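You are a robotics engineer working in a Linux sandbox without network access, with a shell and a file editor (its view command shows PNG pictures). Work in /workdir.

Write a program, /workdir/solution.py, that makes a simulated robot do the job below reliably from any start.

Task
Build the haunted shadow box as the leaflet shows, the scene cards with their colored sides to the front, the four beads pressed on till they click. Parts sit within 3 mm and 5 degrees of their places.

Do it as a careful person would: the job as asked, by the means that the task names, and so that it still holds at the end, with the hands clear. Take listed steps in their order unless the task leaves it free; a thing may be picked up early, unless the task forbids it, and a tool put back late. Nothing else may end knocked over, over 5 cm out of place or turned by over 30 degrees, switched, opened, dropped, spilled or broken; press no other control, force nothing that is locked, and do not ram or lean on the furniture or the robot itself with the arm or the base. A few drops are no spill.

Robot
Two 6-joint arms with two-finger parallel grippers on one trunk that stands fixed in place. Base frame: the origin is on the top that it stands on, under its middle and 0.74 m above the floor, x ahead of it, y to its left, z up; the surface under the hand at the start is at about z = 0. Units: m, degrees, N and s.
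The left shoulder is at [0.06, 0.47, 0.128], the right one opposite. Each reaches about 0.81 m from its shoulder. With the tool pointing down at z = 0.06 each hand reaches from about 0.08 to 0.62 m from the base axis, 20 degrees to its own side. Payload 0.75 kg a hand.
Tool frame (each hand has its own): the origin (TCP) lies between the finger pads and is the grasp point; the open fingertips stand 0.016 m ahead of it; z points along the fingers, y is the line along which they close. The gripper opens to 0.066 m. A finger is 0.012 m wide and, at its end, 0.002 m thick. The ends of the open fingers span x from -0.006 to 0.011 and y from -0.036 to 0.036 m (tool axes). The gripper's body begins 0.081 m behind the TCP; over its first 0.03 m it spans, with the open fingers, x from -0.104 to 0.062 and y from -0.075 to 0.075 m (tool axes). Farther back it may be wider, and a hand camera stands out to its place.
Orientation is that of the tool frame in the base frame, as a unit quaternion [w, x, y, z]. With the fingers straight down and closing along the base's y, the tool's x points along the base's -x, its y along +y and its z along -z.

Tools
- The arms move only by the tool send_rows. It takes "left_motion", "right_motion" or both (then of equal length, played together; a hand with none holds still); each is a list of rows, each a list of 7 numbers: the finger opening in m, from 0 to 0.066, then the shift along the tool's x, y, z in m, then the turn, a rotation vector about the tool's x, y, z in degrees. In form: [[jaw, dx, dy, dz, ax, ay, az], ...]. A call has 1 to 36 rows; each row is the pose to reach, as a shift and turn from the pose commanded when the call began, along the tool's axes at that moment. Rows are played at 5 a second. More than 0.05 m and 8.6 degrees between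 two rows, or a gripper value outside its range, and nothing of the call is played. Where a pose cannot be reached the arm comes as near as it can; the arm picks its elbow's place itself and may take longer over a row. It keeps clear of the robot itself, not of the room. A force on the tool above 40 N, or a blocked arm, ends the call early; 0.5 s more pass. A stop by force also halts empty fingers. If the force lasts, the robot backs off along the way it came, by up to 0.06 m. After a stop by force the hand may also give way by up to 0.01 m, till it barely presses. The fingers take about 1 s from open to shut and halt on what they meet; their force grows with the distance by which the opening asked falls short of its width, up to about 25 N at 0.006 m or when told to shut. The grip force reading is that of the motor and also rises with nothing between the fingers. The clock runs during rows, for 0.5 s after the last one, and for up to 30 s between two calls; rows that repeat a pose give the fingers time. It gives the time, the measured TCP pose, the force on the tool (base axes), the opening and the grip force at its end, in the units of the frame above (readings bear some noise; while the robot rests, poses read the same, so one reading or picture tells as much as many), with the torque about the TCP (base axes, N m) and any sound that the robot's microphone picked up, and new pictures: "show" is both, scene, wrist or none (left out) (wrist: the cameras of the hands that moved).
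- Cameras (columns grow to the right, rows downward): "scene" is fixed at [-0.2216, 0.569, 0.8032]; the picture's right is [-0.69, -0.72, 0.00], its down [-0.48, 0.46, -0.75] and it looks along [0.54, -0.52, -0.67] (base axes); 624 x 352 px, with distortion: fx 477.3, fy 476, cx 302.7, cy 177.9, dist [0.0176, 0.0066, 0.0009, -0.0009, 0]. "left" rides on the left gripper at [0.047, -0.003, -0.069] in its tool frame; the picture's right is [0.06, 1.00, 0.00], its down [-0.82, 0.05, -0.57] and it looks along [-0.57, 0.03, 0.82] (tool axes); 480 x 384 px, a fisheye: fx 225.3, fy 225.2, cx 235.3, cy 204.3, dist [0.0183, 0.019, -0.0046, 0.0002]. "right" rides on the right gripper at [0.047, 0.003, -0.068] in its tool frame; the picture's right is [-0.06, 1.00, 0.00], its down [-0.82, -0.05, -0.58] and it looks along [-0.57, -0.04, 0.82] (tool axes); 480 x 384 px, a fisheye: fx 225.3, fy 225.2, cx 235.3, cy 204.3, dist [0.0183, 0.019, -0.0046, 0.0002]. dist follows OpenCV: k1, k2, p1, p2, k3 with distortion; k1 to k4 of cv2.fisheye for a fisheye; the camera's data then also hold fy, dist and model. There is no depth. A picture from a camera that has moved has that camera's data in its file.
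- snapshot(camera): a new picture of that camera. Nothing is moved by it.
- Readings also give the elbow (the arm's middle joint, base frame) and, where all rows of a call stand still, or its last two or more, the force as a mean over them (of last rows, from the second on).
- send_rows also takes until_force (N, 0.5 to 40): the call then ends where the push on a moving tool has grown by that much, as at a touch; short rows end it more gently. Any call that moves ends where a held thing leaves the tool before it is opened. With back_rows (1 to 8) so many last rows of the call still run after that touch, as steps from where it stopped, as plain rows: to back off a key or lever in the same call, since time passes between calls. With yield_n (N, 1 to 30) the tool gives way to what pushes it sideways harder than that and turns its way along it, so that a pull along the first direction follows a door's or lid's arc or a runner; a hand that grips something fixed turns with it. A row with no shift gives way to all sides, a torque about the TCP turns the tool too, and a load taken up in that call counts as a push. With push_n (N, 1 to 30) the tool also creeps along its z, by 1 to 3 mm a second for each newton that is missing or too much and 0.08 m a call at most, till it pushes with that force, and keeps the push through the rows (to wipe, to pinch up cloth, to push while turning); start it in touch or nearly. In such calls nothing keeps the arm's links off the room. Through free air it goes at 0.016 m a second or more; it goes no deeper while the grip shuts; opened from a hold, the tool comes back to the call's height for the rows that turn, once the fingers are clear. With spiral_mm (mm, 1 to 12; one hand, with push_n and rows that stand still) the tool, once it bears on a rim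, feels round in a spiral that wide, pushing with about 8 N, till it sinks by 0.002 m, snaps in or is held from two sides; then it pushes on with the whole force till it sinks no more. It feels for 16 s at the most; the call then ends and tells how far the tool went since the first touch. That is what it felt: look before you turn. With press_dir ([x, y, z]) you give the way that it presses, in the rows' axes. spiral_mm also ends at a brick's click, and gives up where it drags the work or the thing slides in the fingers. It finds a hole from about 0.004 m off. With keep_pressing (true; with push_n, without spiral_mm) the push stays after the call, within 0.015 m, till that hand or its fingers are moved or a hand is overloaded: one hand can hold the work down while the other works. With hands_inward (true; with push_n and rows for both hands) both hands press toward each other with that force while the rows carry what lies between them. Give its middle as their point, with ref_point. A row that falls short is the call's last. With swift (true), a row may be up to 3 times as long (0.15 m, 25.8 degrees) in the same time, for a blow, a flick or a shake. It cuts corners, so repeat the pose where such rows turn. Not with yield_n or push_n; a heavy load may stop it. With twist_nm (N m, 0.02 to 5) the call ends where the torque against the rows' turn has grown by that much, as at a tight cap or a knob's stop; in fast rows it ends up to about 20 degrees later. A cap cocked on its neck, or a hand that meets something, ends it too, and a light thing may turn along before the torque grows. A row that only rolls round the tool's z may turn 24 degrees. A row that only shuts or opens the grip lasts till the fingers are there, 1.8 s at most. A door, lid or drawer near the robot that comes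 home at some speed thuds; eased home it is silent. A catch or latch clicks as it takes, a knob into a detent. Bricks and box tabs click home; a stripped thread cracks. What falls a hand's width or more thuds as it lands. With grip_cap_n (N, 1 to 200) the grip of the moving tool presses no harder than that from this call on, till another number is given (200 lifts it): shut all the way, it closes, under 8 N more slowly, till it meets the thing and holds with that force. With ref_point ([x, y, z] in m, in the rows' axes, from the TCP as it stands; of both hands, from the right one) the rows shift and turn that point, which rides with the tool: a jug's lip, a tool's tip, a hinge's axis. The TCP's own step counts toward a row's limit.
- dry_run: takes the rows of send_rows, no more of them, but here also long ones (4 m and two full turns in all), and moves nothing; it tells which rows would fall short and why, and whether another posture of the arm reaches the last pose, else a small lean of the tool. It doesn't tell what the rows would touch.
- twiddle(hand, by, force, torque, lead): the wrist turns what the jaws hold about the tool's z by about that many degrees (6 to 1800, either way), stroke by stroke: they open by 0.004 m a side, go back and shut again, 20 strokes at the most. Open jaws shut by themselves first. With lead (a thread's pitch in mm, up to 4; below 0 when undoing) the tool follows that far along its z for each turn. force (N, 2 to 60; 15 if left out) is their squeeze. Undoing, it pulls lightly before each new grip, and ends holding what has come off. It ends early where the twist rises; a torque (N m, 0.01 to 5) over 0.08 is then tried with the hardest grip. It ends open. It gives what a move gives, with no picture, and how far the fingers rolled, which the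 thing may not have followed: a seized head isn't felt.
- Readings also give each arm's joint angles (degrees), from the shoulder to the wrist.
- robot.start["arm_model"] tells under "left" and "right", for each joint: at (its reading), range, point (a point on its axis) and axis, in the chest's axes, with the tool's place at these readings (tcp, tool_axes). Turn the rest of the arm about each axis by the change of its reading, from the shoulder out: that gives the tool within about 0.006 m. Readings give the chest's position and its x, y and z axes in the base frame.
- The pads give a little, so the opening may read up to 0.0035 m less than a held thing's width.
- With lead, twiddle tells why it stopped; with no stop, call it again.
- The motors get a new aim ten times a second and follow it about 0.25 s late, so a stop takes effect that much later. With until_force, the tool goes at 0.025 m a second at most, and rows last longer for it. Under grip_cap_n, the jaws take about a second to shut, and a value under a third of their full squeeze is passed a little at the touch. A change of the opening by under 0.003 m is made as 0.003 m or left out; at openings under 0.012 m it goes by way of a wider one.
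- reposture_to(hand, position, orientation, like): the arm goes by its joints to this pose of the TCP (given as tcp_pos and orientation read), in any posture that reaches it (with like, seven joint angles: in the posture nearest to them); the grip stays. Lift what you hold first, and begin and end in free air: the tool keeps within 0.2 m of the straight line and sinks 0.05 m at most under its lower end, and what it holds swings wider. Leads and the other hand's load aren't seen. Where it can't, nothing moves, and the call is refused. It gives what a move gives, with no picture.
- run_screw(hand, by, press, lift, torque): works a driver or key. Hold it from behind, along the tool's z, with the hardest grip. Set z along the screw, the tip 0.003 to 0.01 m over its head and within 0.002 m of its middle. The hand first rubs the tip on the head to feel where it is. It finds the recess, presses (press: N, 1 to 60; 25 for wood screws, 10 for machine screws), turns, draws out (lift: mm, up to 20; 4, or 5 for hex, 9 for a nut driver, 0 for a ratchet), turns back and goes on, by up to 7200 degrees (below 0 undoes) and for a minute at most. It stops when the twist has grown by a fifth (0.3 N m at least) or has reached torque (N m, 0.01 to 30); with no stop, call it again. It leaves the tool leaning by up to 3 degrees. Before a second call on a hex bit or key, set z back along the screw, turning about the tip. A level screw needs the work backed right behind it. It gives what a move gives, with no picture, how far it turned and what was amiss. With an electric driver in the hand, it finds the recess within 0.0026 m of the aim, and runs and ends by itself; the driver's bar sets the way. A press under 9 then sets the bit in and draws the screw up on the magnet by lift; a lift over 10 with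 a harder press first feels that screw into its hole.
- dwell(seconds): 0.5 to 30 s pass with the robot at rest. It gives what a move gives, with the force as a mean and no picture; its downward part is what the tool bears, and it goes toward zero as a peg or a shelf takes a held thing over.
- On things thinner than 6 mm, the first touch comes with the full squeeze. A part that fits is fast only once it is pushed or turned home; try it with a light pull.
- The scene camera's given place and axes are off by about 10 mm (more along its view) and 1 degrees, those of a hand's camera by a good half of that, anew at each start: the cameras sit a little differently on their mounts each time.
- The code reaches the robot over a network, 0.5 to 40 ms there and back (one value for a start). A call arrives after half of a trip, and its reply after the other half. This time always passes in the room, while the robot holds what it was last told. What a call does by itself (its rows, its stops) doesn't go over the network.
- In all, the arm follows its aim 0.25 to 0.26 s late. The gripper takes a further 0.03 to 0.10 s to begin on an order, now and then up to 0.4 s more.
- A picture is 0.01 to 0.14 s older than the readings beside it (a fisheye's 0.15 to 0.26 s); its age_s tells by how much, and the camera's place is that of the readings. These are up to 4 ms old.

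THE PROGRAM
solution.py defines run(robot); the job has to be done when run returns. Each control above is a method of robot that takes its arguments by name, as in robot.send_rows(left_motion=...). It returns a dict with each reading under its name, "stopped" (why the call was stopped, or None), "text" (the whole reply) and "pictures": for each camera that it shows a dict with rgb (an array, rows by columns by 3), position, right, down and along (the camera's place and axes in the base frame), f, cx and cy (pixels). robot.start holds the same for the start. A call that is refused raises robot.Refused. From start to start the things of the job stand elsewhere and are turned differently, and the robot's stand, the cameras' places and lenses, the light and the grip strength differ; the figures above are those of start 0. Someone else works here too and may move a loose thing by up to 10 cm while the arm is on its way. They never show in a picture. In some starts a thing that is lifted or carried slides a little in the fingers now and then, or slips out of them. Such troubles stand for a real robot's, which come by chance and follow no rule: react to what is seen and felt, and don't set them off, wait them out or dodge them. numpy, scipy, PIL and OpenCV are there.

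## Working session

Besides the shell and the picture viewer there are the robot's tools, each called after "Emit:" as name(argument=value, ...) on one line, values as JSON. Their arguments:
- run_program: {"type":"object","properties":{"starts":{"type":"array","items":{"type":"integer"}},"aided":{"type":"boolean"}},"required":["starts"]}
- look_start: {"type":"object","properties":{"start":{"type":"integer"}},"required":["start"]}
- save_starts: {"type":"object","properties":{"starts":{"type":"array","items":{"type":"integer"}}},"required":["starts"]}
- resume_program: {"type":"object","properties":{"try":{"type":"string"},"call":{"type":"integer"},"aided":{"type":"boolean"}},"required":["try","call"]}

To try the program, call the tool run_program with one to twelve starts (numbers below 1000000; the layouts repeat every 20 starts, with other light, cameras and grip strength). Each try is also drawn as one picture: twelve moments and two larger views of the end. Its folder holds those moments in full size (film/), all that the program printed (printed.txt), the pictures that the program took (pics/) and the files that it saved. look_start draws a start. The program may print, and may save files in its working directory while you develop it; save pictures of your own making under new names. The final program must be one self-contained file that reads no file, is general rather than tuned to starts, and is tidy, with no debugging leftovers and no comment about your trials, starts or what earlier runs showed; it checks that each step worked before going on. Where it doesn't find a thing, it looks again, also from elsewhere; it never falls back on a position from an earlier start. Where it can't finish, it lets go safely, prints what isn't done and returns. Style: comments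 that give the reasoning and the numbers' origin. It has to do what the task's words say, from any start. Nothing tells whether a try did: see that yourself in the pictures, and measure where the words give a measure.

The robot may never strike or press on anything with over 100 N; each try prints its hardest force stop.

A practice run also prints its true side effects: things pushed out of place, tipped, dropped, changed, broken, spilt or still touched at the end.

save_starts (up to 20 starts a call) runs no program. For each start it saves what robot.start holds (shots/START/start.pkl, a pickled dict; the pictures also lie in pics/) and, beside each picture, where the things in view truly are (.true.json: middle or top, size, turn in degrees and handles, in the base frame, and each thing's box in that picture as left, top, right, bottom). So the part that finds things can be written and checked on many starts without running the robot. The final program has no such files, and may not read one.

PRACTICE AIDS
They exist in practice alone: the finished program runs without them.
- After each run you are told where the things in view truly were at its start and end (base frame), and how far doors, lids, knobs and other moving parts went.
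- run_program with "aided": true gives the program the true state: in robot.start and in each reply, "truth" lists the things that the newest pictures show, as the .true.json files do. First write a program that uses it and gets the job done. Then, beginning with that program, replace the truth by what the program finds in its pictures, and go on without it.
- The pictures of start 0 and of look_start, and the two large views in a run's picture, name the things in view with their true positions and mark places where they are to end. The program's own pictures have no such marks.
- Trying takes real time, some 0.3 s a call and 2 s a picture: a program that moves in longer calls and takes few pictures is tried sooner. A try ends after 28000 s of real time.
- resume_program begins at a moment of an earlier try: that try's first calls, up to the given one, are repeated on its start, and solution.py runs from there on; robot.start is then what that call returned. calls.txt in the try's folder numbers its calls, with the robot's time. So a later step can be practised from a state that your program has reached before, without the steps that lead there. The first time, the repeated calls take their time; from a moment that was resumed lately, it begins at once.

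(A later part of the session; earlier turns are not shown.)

View /workdir/v/a.png

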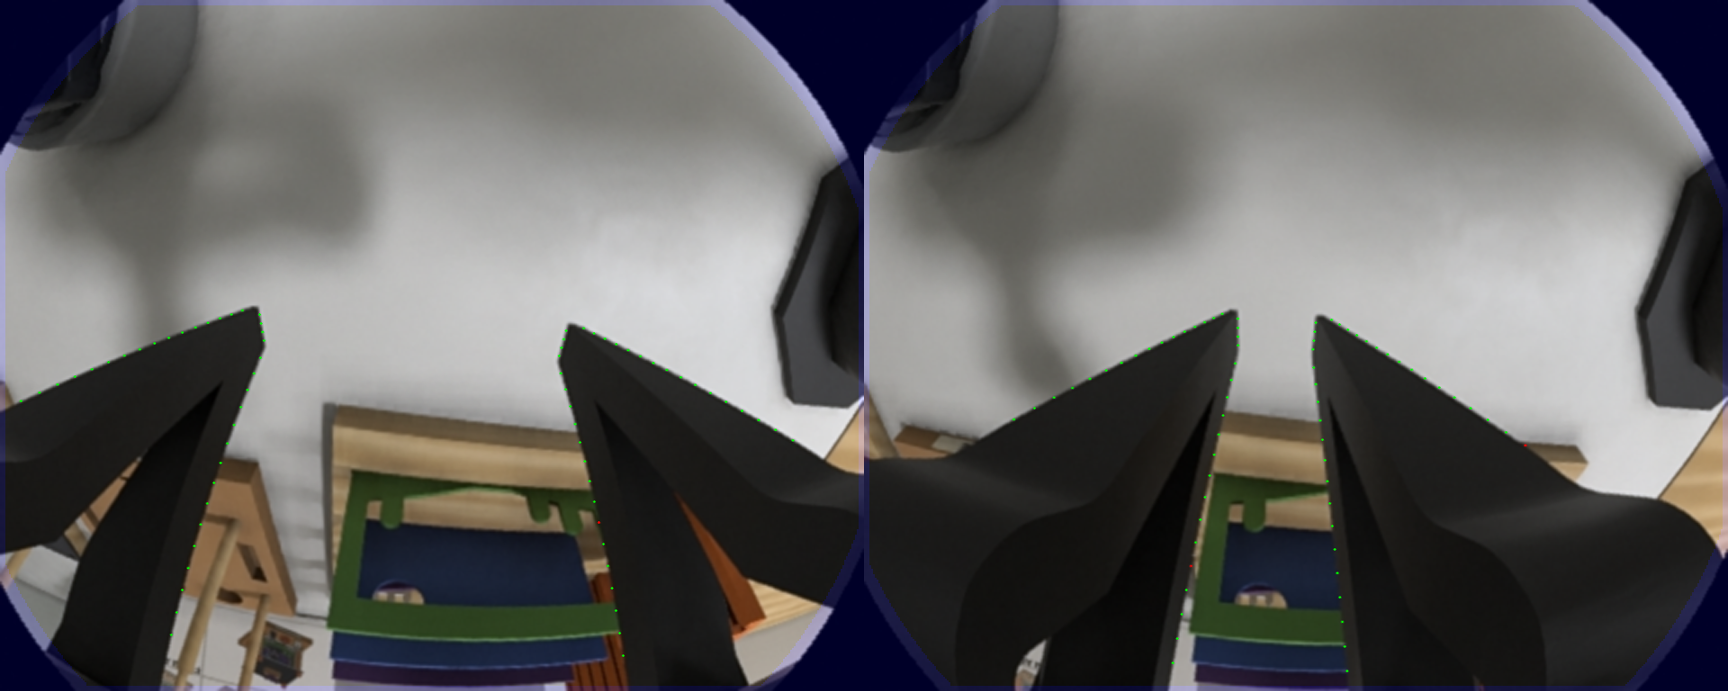

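```bash
cd /workdir; ls -la . dev runs | head -100
```

```text
.:
total 40
drwxr-xr-x  8 agent agent 4096 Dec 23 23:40 .
drwxr-xr-x 22 root  root  4096 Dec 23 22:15 ..
drwxr-xr-x  3 agent agent 4096 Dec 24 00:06 dev
drwxr-xr-x  2 agent agent 4096 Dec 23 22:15 pics
drwxr-xr-x 13 agent agent 4096 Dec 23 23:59 runs
drwxr-xr-x 22 agent agent 4096 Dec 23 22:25 shots
-rw-r--r--  1 agent agent 2538 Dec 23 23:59 solution.py
drwxr-xr-x  3 agent agent 4096 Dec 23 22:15 start0
drwxr-xr-x  2 agent agent 4096 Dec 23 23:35 v

dev:
total 64
drwxr-xr-x 3 agent agent  4096 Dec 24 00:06 .
drwxr-xr-x 8 agent agent  4096 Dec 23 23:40 ..
drwxr-xr-x 2 agent agent  4096 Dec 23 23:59 __pycache__
-rw-r--r-- 1 agent agent  1089 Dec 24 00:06 a_geom.py
-rw-r--r-- 1 agent agent  4872 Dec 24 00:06 b_shape.py
-rw-r--r-- 1 agent agent 18941 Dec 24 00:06 d_vision.py
-rw-r--r-- 1 agent agent  1966 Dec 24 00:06 devv.py
-rw-r--r-- 1 agent agent  9277 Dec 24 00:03 lib.py
-rw-r--r-- 1 agent agent  1949 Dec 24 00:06 t_finger.py

runs:
total 52
drwxr-xr-x 13 agent agent 4096 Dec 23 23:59 .
drwxr-xr-x  8 agent agent 4096 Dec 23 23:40 ..
drwxr-xr-x  3 agent agent 4096 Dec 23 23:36 002_start2
drwxr-xr-x  4 agent agent 4096 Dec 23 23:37 003_start0
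drwxr-xr-x  4 agent agent 4096 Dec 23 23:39 004_start0
drwxr-xr-x  4 agent agent 4096 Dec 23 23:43 005_start0
drwxr-xr-x  4 agent agent 4096 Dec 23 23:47 006_start0
drwxr-xr-x  4 agent agent 4096 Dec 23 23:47 006_start5
drwxr-xr-x  4 agent agent 4096 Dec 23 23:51 007_start0
drwxr-xr-x  4 agent agent 4096 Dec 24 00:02 008_start0
drwxr-xr-x  4 agent agent 4096 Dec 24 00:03 008_start2
drwxr-xr-x  4 agent agent 4096 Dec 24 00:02 008_start7
drwxr-xr-x  4 agent agent 4096 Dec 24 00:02 008_start9
```

```bash
cd /workdir/dev; cat a_geom.py b_shape.py
```

```text
import cv2
import numpy as np
from scipy.spatial.transform import Rotation

# Lengths are in mm and angles in degrees; poses are 4x4 matrices.

X, Y, Z = np.eye(3)


def turn(vector):
    """Rotation matrix of a rotation vector in degrees."""
    return cv2.Rodrigues(np.radians(np.asarray(vector, float)))[0]


def turn_of(matrix):
    """Rotation vector in degrees of a rotation matrix or a pose."""
    return Rotation.from_matrix(matrix[:3, :3]).as_rotvec(degrees=True)


def pose(place=(0, 0, 0), rotation=np.eye(3)):
    out = np.eye(4)
    out[:3, :3], out[:3, 3] = rotation, place
    return out


def inverse(p):
    return pose(-p[:3, :3].T @ p[:3, 3], p[:3, :3].T)


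def apply(p, points):
    return np.asarray(points, float) @ p[:3, :3].T + p[:3, 3]


def twist(six):
    """Pose of a shift and a rotation vector."""
    return pose(six[:3], turn(six[3:]))


def twist_of(p):
    return np.r_[p[:3, 3], turn_of(p)]


def unit(v):
    v = np.asarray(v, float)
    return v / (np.linalg.norm(v, axis=-1, keepdims=True) + 1e-12)


def norm(v):
    return float(np.linalg.norm(v))
from a_geom import *


class Shape:
    """What a picture can show of a rigid thing: points along its edges, marks on its faces for their
    colour, and boxes that stand for it where it hides something else."""

    def __init__(self):
        self.rows, self.mark_rows, self.box_rows = [], [], []

    def sample(self, at, along, face, other, paint, radius=0, dark=0, width=99):
        """A point on the edge between two faces (given by their normals). With a radius, the point lies
        on the axis of a round body and stands for its outline. dark: a hole lies beyond the edge.
        width: that of the narrower face."""
        self.rows.append(np.r_[at, unit(along), unit(face), unit(other), PAINT_NAMES.index(paint), radius, dark, width])

    def edge(self, a, b, face, other, paint, step=5, **more):
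        a, b = np.array(a, float), np.array(b, float)
        n = max(1, int(norm(b - a) / step + 0.37))
        for k in range(n):
            self.sample(a + (b - a) * (k + 0.75) / (n + 0.5), b - a, face, other, paint, **more)

    def block(self, low, high, paint, step=5, foot=True, solid=True):
        low, high = np.array(low, float), np.array(high, float)
        for i in range(3):
            j, k = (i + 1) % 3, (i + 2) % 3
            for sj in (-1, 1):
                for sk in (-1, 1):
                    a = low.copy()
                    a[j], a[k] = (high if sj > 0 else low)[j], (high if sk > 0 else low)[k]
                    b = a.copy()
                    b[i] = high[i]
                    if foot or b[2] > low[2]:
                        self.edge(a, b, sj * np.eye(3)[j], sk * np.eye(3)[k], paint, step,
                                  width=min((high - low)[[j, k]]))
        if solid:
            self.solid(low, high)

    def slot(self, middle, half_x, half_y, paint, step=4):
        """The rim of a rectangular hole in a top face."""
        m = np.array(middle, float)
        for s in (-1, 1):
            for along, across in ((half_x * X, half_y * Y), (half_y * Y, half_x * X)):
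                self.edge(m + s * across - along, m + s * across + along, Z, -s * across, paint, step, dark=1)

    def ring(self, middle, radius, paint, n=20, hole=False, face=Z, dark=0):
        """The rim of an upright cylinder or of a round hole."""
        for a in np.arange(n) * 2 * np.pi / n:
            out = np.array([np.cos(a), np.sin(a), 0])
            self.sample(middle + radius * out, np.cross(Z, out), face, -out if hole else out, paint, dark=dark)

    def rod(self, foot, length, radius, paint, n, top_radius=None):
        """The two side outlines of an upright cylinder or cone."""
        for t in (np.arange(n) + 0.75) / (n + 0.5):
            r = radius if top_radius is None else radius + t * (top_radius - radius)
            for s in (-1, 1):
                self.sample(foot + t * length * Z, Z, Z, Z, paint, radius=s * r)

    def plate(self, outline, half, paint, step=3, hole=False, closed=True):
        """A flat piece across x, 2 * half thick, with an outline that runs anticlockwise in y and z."""
        outline = np.array(outline, float)
        for a, b in list(zip(outline, np.roll(outline, -1, 0)))[:None if closed else -1]:
            out = np.array([0, b[1] - a[1], a[0] - b[0]]) * (-1 if hole else 1)
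            for s in (-1, 1):
                self.edge([s * half, *a], [s * half, *b], s * X, out, paint, step, width=2 * half)

    def mark(self, xs, ys, zs, face, paint):
        for at in np.array(np.meshgrid(xs, ys, zs), float).reshape(3, -1).T:
            self.mark_rows.append(np.r_[at, unit(face), PAINT_NAMES.index(paint)])

    def solid(self, low, high):
        self.box_rows.append((low, high))

    def done(self):
        rows = np.array(self.rows, float).reshape(-1, 16)
        self.at, self.along, self.face, self.other = (rows[:, i:i + 3] for i in (0, 3, 6, 9))
        self.paint, self.radius, self.dark, self.width = rows[:, 12].astype(int), rows[:, 13], rows[:, 14], rows[:, 15]
        self.marks = np.array(self.mark_rows, float).reshape(-1, 7)
        self.boxes = np.array(self.box_rows, float).reshape(-1, 2, 3)
        return self


# Colours against the white table: log(red/green), log(blue/green), the leeway in these two, and the
# least and most brightness.
PAINTS = {
    "brown": (0.33, -0.42, 0.13, 0.10, 1.10),
    "wood": (0.18, -0.33, 0.12, 0.20, 1.30),
    "orange": (0.70, -0.60, 0.28, 0.08, 1.10),
    "slate": (0.00, 0.08, 0.12, 0.08, 0.50),
    "black": (0.00, 0.03, 0.13, 0.00, 0.42),
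    "white": (0.00, 0.00, 0.09, 0.35, 2.00),
    "green": (-0.35, -0.55, 0.25, 0.08, 0.90),
    "blue": (-0.35, 0.42, 0.25, 0.05, 0.80),
    "purple": (0.30, 0.50, 0.25, 0.05, 0.70),
    "flame": (0.30, -0.90, 0.30, 0.25, 1.30),
    "any": (0.00, 0.00, 99.0, 0.00, 9.00),
}
PAINT_NAMES = list(PAINTS)
PAINT_TABLE = np.array(list(PAINTS.values()), np.float32)
```

```bash
cd /workdir/dev; cat d_vision.py devv.py
```

```text
from b_shape import *


class Node:
    """A frame that hangs on a parent frame (or on the world), with the shape that it carries."""

    def __init__(self, name, local, parent=None, shape=None):
        self.name, self.local, self.parent, self.shape = name, local, parent, shape

    def world(self):
        return self.local if self.parent is None else self.parent.world() @ self.local

    def chain(self):
        return [self] + (self.parent.chain() if self.parent else [])

    def hang(self, parent):
        """Change the parent and stay in place."""
        here = self.world()
        self.parent, self.local = parent, here if parent is None else inverse(parent.world()) @ here


def lookup(image, pixels):
    flat = pixels.reshape(-1, pixels.shape[-2], 2).astype(np.float32)
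    out = cv2.remap(image, flat[..., 0], flat[..., 1], cv2.INTER_LINEAR, borderMode=cv2.BORDER_REPLICATE)
    return out.reshape(pixels.shape[:-1] + image.shape[2:])


def paint_match(rgb, paint):
    """0 to 1: how well white-balanced colours agree with paints. The 0.05 keeps the grain of dark
    places out of the ratios."""
    log = np.log(np.maximum(rgb, 0) + 0.05)
    red, blue, leeway, least, most = np.moveaxis(PAINT_TABLE[paint], -1, 0)
    light = rgb.mean(-1)
    off = ((log[..., 0] - log[..., 1] - red) ** 2 + (log[..., 2] - log[..., 1] - blue) ** 2 / 2) / leeway ** 2
    return np.exp(-0.5 * (off + (np.maximum(least - light, 0) / 0.06) ** 2 + (np.maximum(light - most, 0) / 0.1) ** 2))


class View:
    """A picture of a hand's fisheye camera, and the node of that camera."""

    def __init__(self, picture, camera):
        self.camera, self.raw = camera, picture["rgb"]
        self.focal = np.array([picture["f"], picture["fy"]])
        self.centre = np.array([picture["cx"], picture["cy"]])
        self.dist = np.array(picture["dist"], float)
        rgb = cv2.GaussianBlur(self.raw.astype(np.float32), (0, 0), 0.6)
        self.rgb = rgb / self.white(rgb)
        rows, columns = np.indices(rgb.shape[:2])
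        # The lens lights a circle 1.19 focal lengths in radius.
        self.open = (np.hypot(columns - self.centre[0], rows - self.centre[1]) < 1.14 * self.focal[0]).astype(np.float32)
        self.open[:3], self.open[-3:], self.open[:, :3], self.open[:, -3:] = 0, 0, 0, 0
        self.own = set()
        self.maps = {}

    @staticmethod
    def white(rgb):
        """The colour of the table, the room's walls and the leaflet: the bright pixels with the most blue."""
        pixels = rgb[::4, ::4].reshape(-1, 3) + 1
        pixels = pixels[pixels[:, 2] >= np.percentile(pixels[:, 2], 88)]
        return np.median(pixels, 0)

    def project(self, points):
        """Pixels of points in the camera's frame."""
        r = np.hypot(points[..., 0], points[..., 1]) + 1e-9
        t = np.arctan2(r, points[..., 2])
        k, t2 = self.dist.astype(points.dtype), t * t
        scale = t * (1 + t2 * (k[0] + t2 * (k[1] + t2 * (k[2] + t2 * k[3])))) / r
        return points[..., :2] * scale[..., None] * self.focal.astype(points.dtype) + self.centre.astype(points.dtype)

    def pixels(self, world_points):
        return self.project(apply(inverse(self.camera.world()), world_points))

    def cover(self, world_points, margin):
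        """Blank out what a convex body close to the lens hides. Lines bend in a fisheye picture, so the
        hull is taken in a flat projection and then bent."""
        points = apply(inverse(self.camera.world()), world_points)
        hull = cv2.convexHull((points[:, :2] / np.maximum(points[:, 2:], 1)).astype(np.float32), returnPoints=False)[:, 0]
        rays = unit(points[hull])
        t = np.linspace(0, 1, 12)[None, :, None]
        outline = self.project((rays[:, None] * (1 - t) + np.roll(rays, -1, 0)[:, None] * t).reshape(-1, 3))
        outline = np.round(outline * 16).astype(np.int32)
        cv2.fillPoly(self.open, [outline], 0, shift=4)
        cv2.polylines(self.open, [outline], True, 0, 2 * margin + 1, shift=4)

    def edge_map(self, blur):
        """Edges as a field of doubled angles: a model edge scores where it runs along them, while
        clutter averages out."""
        if "edges" not in self.maps:
            log = np.log(self.rgb + 0.08)
            light = log.mean(2, keepdims=True)
            channels = np.concatenate([light, 1.5 * (log - light)], 2)
            gx, gy = (cv2.Sobel(channels, cv2.CV_32F, i, 1 - i) / 8 for i in (1, 0))
            xx, xy, yy = (gx * gx).sum(2), (gx * gy).sum(2), (gy * gy).sum(2)
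            self.maps["edges"] = np.dstack([xx - yy, 2 * xy]) * (self.open / (xx + yy + 0.04 ** 2))[..., None]
        if blur not in self.maps:
            self.maps[blur] = cv2.GaussianBlur(self.maps["edges"], (0, 0), blur) * np.sqrt(1 + blur ** 2 / 2).astype(np.float32)
        return self.maps[blur]

    def paint_map(self, paint, blur):
        if ("paint", paint) not in self.maps:
            self.maps["paint", paint] = (paint_match(self.rgb, paint) * self.open + 0.3 * (1 - self.open)).astype(np.float32)
        if (paint, blur) not in self.maps:
            self.maps[paint, blur] = cv2.GaussianBlur(self.maps["paint", paint], (0, 0), blur)
        return self.maps[paint, blur]


def hidden(points, eye, nodes, own=None):
    """Which world points lie behind the boxes of these nodes. The boxes of the points' own node are
    shrunk so that its surface stays in view, the others are grown to keep off their outlines."""
    out = np.zeros(len(points), bool)
    for node in nodes:
        if not len(node.shape.boxes):
            continue
        back = inverse(node.world())
        start, ends = apply(back, eye), apply(back, points)
        grow = -0.3 if node is own else 0.6
        low, high = node.shape.boxes[:, 0] - grow, node.shape.boxes[:, 1] + grow
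        rate = 1 / (ends - start + 1e-9)
        a, b = (low.min(0) - start) * rate, (high.max(0) - start) * rate
        near = np.flatnonzero(np.minimum(a, b).max(1) < np.minimum(np.maximum(a, b).min(1), 1))
        if len(near):
            a, b = (low - start) * rate[near, None], (high - start) * rate[near, None]
            enter, leave = np.minimum(a, b).max(2), np.maximum(a, b).min(2)
            out[near] |= ((enter < leave) & (enter < 1) & (leave > 0)).any(1)
    return out


class Outline:
    """The edge points of a node that a view should show."""

    def __init__(self, view, node, scene, masked=True):
        self.view, self.node = view, node
        shape, world = node.shape, node.world()
        eye = view.camera.world()[:3, 3]
        self.index = np.arange(len(shape.at))
        at = self.local_points()
        sight = apply(inverse(world), eye) - at
        distance = np.linalg.norm(sight, axis=1)
        sight = sight / distance[:, None]
        face, other = (sight * shape.face).sum(1), (sight * shape.other).sum(1)
        is_round = shape.radius != 0
        # An edge between two faces that are both in view is faint; it counts only where the narrower
        # face is 4 pixels wide, so that it isn't mixed up with the outline beside it.
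        crease = (np.minimum(face, other) > 0) & ~is_round
        wide = np.minimum(face, other) * shape.width * view.focal[0] / distance > 4
        keep = is_round | ((np.maximum(face, other) > 0.03) & (~crease | wide | (shape.width > 90)))
        keep &= np.abs((sight * shape.along).sum(1)) < 0.96
        # The way from the edge into the face that is turned more to the camera.
        first = ((face > other) | (shape.dark > 0))[:, None]
        front, rear = np.where(first, shape.face, shape.other), np.where(first, shape.other, shape.face)
        inward = np.where(is_round[:, None], shape.at - at, front * (front * rear).sum(1)[:, None] - rear)
        self.index, self.inward, self.crease = np.flatnonzero(keep), unit(inward[keep]), crease[keep]
        points, pixels, _ = self.place()
        seen = np.ones(len(points), bool)
        if len(points):
            seen = ~hidden(points, eye, [n for n in scene if n not in view.own], node)
            if masked:
                seen &= lookup(view.open, pixels[None])[0] > 0.99
        self.keep(seen)

    def keep(self, which):
        self.index, self.inward, self.crease = self.index[which], self.inward[which], self.crease[which]

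    def local_points(self):
        shape, i = self.node.shape, self.index
        at, radius = shape.at[i], shape.radius[i, None]
        sight = apply(inverse(self.node.world()), self.view.camera.world()[:3, 3]) - at
        sight[:, 2] = 0
        lean = np.minimum(np.abs(radius) / (np.linalg.norm(sight, axis=1, keepdims=True) + 1e-9), 1)
        sight = unit(sight)
        return at + radius * np.sqrt(1 - lean ** 2) * np.cross(Z, sight) + np.abs(radius) * lean * sight

    def place(self):
        """World points, their pixels, and the edges' outward normals in the picture."""
        local, world = self.local_points(), self.node.world()
        to_camera = inverse(self.view.camera.world()) @ world
        pixels, along, inward = self.view.project(apply(to_camera, np.array(
            [local, local + 0.1 * self.node.shape.along[self.index], local + 0.1 * self.inward])))
        normal = unit((along - pixels)[:, ::-1] * [1, -1])
        normal *= np.where(((inward - pixels) * normal).sum(1) > 0, -1, 1)[:, None]
        return apply(world, local), pixels, normal

    def measure(self, reach):
        """Seek each edge in the picture, up to reach pixels along its normal."""
        shape, view = self.node.shape, self.view
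        _, pixels, normal = self.place()
        n = int(2 * reach)
        steps = np.arange(-n - 5, n + 6) * 0.5
        line = pixels[:, None] + normal[:, None] * steps[:, None]
        side = 1.3 * (normal[:, ::-1] * [1, -1])[:, None]
        colour = (lookup(view.rgb, line) + lookup(view.rgb, line + side) + lookup(view.rgb, line - side)) / 3
        step = colour[:, 6:-2] - colour[:, 2:-6]
        slope = np.linalg.norm(colour[:, 5:-3] - colour[:, 3:-5], axis=2)
        # A change of hue counts for more than one of brightness, which may be a shadow.
        ratio = step / (colour[:, 4:-4] + 0.1)
        light = ratio.mean(2)
        contrast = np.sqrt(light ** 2 + 3 * ((ratio - light[..., None]) ** 2).sum(2))
        merit = contrast / (contrast + 0.15) * (contrast > 0.05)
        merit *= 0.1 + 0.9 * paint_match(colour[:, :-8], shape.paint[self.index, None]) ** 0.5
        merit *= (shape.dark[self.index, None] == 0) | (light < 0)
        before, peak, after = slope[:, :-2], slope[:, 1:-1], slope[:, 2:]
        steps = steps[5:-5]
        merit = merit[:, 1:-1] * ((peak >= before) & (peak > after))
        best = np.argmax(merit * np.exp(-0.5 * (steps / (0.6 * reach)) ** 2), 1)
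        i = np.arange(len(best))
        before, peak, after = before[i, best], peak[i, best], after[i, best]
        offset = steps[best] + 0.25 * np.clip((after - before) / (2 * peak - before - after + 1e-9), -1, 1)
        self.found, self.normal = pixels + normal * offset[:, None], normal
        self.merit = merit[i, best]

    def residual(self):
        """World points, how far (pixels) the found edges lie from them, and how that changes with them."""
        points = apply(self.node.world(), self.local_points())
        back = inverse(self.view.camera.world())
        moved = self.view.project(apply(back, points + 0.01 * np.vstack([[0, 0, 0], np.eye(3)])[:, None]))
        self.miss = ((self.found - moved[0]) * self.normal).sum(1)
        return points, self.miss, (((moved[1:] - moved[0]) * self.normal).sum(2) / 0.01).T

    def good(self):
        return (np.abs(self.miss) < 0.9) & (self.merit > 0.12)


class Fit:
    """Moves the free nodes until the edges of the targets lie on those in the views.

    free maps a node to the six spreads (mm, degrees, in its own axes) by which it may differ from
    where it is when the fit is made; scene holds all that can hide something."""

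    def __init__(self, views, targets, free, scene, masked=True):
        self.views, self.targets, self.scene, self.masked = views, targets, scene, masked
        self.free = list(free)
        self.spread = np.maximum(np.array(list(free.values()), float).ravel(), 1e-3)
        self.prior = [node.local.copy() for node in self.free]

    def state(self):
        return [node.local.copy() for node in self.free]

    def restore(self, state):
        for node, local in zip(self.free, state):
            node.local = local.copy()

    def drift(self):
        return np.concatenate([twist_of(inverse(p) @ node.local) for node, p in zip(self.free, self.prior)])

    def look(self):
        outlines = [Outline(view, node, self.scene, self.masked) for view in self.views for node in self.targets]
        self.outlines = [o for o in outlines if len(o.index)]

    def rows(self, outline):
        points, miss, gradient = outline.residual()
        jacobian = np.zeros((len(miss), len(self.spread)))
        for k, node in enumerate(self.free):
            sign = (node in outline.node.chain()) - (node in outline.view.camera.chain())
            if sign:
                world = node.world()
                jacobian[:, 6 * k:6 * k + 3] = sign * gradient @ world[:3, :3]
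                jacobian[:, 6 * k + 3:6 * k + 6] = sign * np.radians(np.cross(points - world[:3, 3], gradient) @ world[:3, :3])
        return jacobian, miss

    def run(self, reaches=(5, 3, 2, 1.5)):
        self.covariance = np.diag(self.spread ** 2)
        for k, reach in enumerate(reaches):
            if k in (0, len(reaches) - 2):
                self.look()
            for outline in self.outlines:
                outline.measure(reach)
            for scale in (0.4 * reach, 0.25 * reach):
                matrix, pull = np.diag(self.spread ** -2.0), -self.drift() / self.spread ** 2
                for outline in self.outlines:
                    jacobian, miss = self.rows(outline)
                    # Neighbouring points share their errors, so each counts as good to 0.7 pixels only.
                    weight = outline.merit / (1 + (miss / scale) ** 2) / 0.7 ** 2
                    matrix += jacobian.T @ (jacobian * weight[:, None])
                    pull += jacobian.T @ (miss * weight)
                self.covariance = np.linalg.inv(matrix)
                for node, step in zip(self.free, (self.covariance @ pull).reshape(-1, 6)):
                    node.local = node.local @ twist(step)
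        for outline in self.outlines:
            outline.residual()
        return self

    def support(self, *nodes):
        """The share of the edge points in view that lie on an edge in the pictures, and their number."""
        good = [o.good() for o in self.outlines if not nodes or o.node in nodes]
        good = np.concatenate(good) if good else np.zeros(0)
        return good.sum() / max(len(good), 1), int(good.sum())

    def doubt(self, node):
        k = 6 * self.free.index(node)
        return np.sqrt(np.diag(self.covariance)[k:k + 6])


def candidates(views, targets, mover, spread, scene, count=1500, keep=3):
    """Poses of the mover, within spread of where it is, at which the targets' edges and colours agree best
    with the views: a random search that narrows round the best few."""
    random = np.random.default_rng(0)
    spread, frame, sets = np.array(spread, float), mover.world(), []
    for view in views:
        eye = view.camera.world()
        edges, marks = [], []
        for node in targets:
            outline = Outline(view, node, scene, masked=False)
            points, _, normal = outline.place()
            edges.append(np.c_[points, normal[:, 0] ** 2 - normal[:, 1] ** 2, 2 * normal[:, 0] * normal[:, 1]][~outline.crease | (node.shape.dark[outline.index] > 0)])
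            world, own = node.world(), node.shape.marks
            at = apply(world, own[:, :3])
            seen = ((eye[:3, 3] - at) * (own[:, 3:6] @ world[:3, :3].T)).sum(1) > 0
            seen &= ~hidden(at, eye[:3, 3], [n for n in scene if n not in view.own], node)
            marks.append(np.c_[at, own[:, 6]][seen])
        edges, marks = random.permutation(np.vstack(edges))[:140], random.permutation(np.vstack(marks))[:60]
        sign = (mover in targets[0].chain()) - (mover in view.camera.chain())
        if sign and len(edges):
            points = apply(inverse(frame), np.vstack([edges[:, :3], marks[:, :3]])).astype(np.float32)
            sets.append((view, sign, inverse(eye) @ frame, points, edges[:, 3:].astype(np.float32), marks[:, 3].astype(int)))
    if not sets:
        return [mover.local.copy()]

    def score(trials, blur):
        rotations = Rotation.from_rotvec(trials[:, 3:], degrees=True).as_matrix()
        total = -0.01 * ((trials / np.maximum(spread, 1e-3)) ** 2).sum(1)
        for view, sign, to_camera, points, angles, paints in sets:
            r, t = rotations, trials[:, :3]
            if sign < 0:
                r = r.transpose(0, 2, 1)
                t = -np.einsum("nij,nj->ni", r, t)
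            r, t = (to_camera[:3, :3] @ r).astype(np.float32), apply(to_camera, t).astype(np.float32)
            pixels = view.project(points @ r.transpose(0, 2, 1) + t[:, None])
            total += (lookup(view.edge_map(blur), pixels[:, :len(angles)]) * angles).sum(2).mean(1) / len(sets)
            for paint in set(paints):
                total += lookup(view.paint_map(paint, blur), pixels[:, len(angles):][:, paints == paint]).sum(1) * 0.7 / len(paints) / len(sets)
        return total

    def image_gap(a, b):
        view, sign, to_camera, points = sets[0][:4]
        at = [view.project(apply(to_camera @ (twist(x) if sign > 0 else inverse(twist(x))), points[::5])) for x in (a, b)]
        return np.median(np.linalg.norm(at[0] - at[1], axis=1))

    # The search starts as blurred as its trials lie apart in the picture.
    extent = np.sqrt(sum(image_gap(np.zeros(6), step) ** 2 for step in np.diag(spread)))
    blurs = [b for b in (8.0, 5.0, 3.0) if b < 0.25 * extent] + [2.0, 1.2]
    trials = random.normal(size=(count, 6)) * spread
    trials[0] = 0
    seeds = []
    for trial in trials[np.argsort(-score(trials, blurs[0]))[:count // 10]]:
        if len(seeds) < keep and all(image_gap(trial, seed) > 1.5 * blurs[0] for seed in seeds):
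            seeds.append(trial)
    results = []
    for mean in seeds:
        covariance = np.diag((spread * min(0.6, 2.5 * blurs[0] / extent)) ** 2)
        for blur in np.repeat(blurs, 2):
            trials = mean + random.normal(size=(130, 6)) @ np.linalg.cholesky(covariance + 1e-9 * np.eye(6)).T
            trials[0] = mean
            scores = score(trials, blur)
            elite = trials[np.argsort(-scores)[:14]]
            covariance = 0.35 * covariance + 0.75 * (elite - mean).T @ (elite - mean) / len(elite)
            mean = elite[:7].mean(0)
        results.append((-scores.max(), mover.local @ twist(mean)))
    return [local for _, local in sorted(results, key=lambda r: r[0])]
import pickle,time
from d_vision import *
import lib
np.set_printoptions(precision=2,suppress=True,linewidth=170)
def mm(M): M=M.copy();M[:3,3]*=1000;return M
def draw(fit,view,s=2,extra=()):
    im=cv2.resize(np.clip(view.rgb*200,0,255).astype(np.uint8),None,fx=s,fy=s,interpolation=cv2.INTER_CUBIC)
    m=cv2.resize(view.open,None,fx=s,fy=s)<0.5;im[m,2]=np.clip(im[m,2]+40.,0,255)
    for o in fit.outlines:
        if o.view is not view: continue
        _,px,n=o.place();g=o.good() if hasattr(o,'miss') else np.ones(len(px),bool)
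        for p,k in zip(px,g): cv2.circle(im,tuple(np.round(((p+.5)*s-.5)*16).astype(int)),int(8*s**.7),(0,255,0) if k else (255,0,0),-1,cv2.LINE_AA,4)
    return im
def ba(fits,build,g,names,free_extra=None,iters=4,verbose=True):
    """adjust geometry g[names]; build(g) must (re)assign shapes of nodes"""
    for it in range(iters):
        build(g);n=len(names);H=np.eye(n)/3**2;b=np.zeros(n);tot=[]
        for f in fits: f.run((2,1.5) if it else (3,2,1.5))
        D=[[] for f in fits];base=[[o.residual()[1].copy() for o in f.outlines] for f in fits]
        for k in names:
            g2=dict(g);g2[k]+=1e-4;build(g2)
            for f,d,b0 in zip(fits,D,base): d.append(np.concatenate([(m0-o.residual()[1])/1e-4 for o,m0 in zip(f.outlines,b0)]))
        build(g)
        for f,d in zip(fits,D):
            J,r=map(np.concatenate,zip(*[f.rows(o) for o in f.outlines]));w=np.concatenate([o.merit for o in f.outlines])/(1+(r/.4)**2)/.49
            G=np.array(d).T;A=np.linalg.inv(J.T@(J*w[:,None])+np.diag(f.spread**-2.));B=G.T@(J*w[:,None])
            H+=G.T@(G*w[:,None])-B@A@B.T;b+=G.T@(r*w)-B@A@(J.T@(r*w)-f.drift()/f.spread**2);tot.append(r[w>.2])
        C=np.linalg.inv(H);x=C@b
        for k,v in zip(names,x): g[k]+=v*(1.4 if it<iters-1 else 1)
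    build(g)
    if verbose: print('rms',np.concatenate(tot).std().round(3),' '.join(f'{k}={g[k]:.2f}±{s:.2f}' for k,s in zip(names,np.sqrt(np.diag(C)))))
    return g
```

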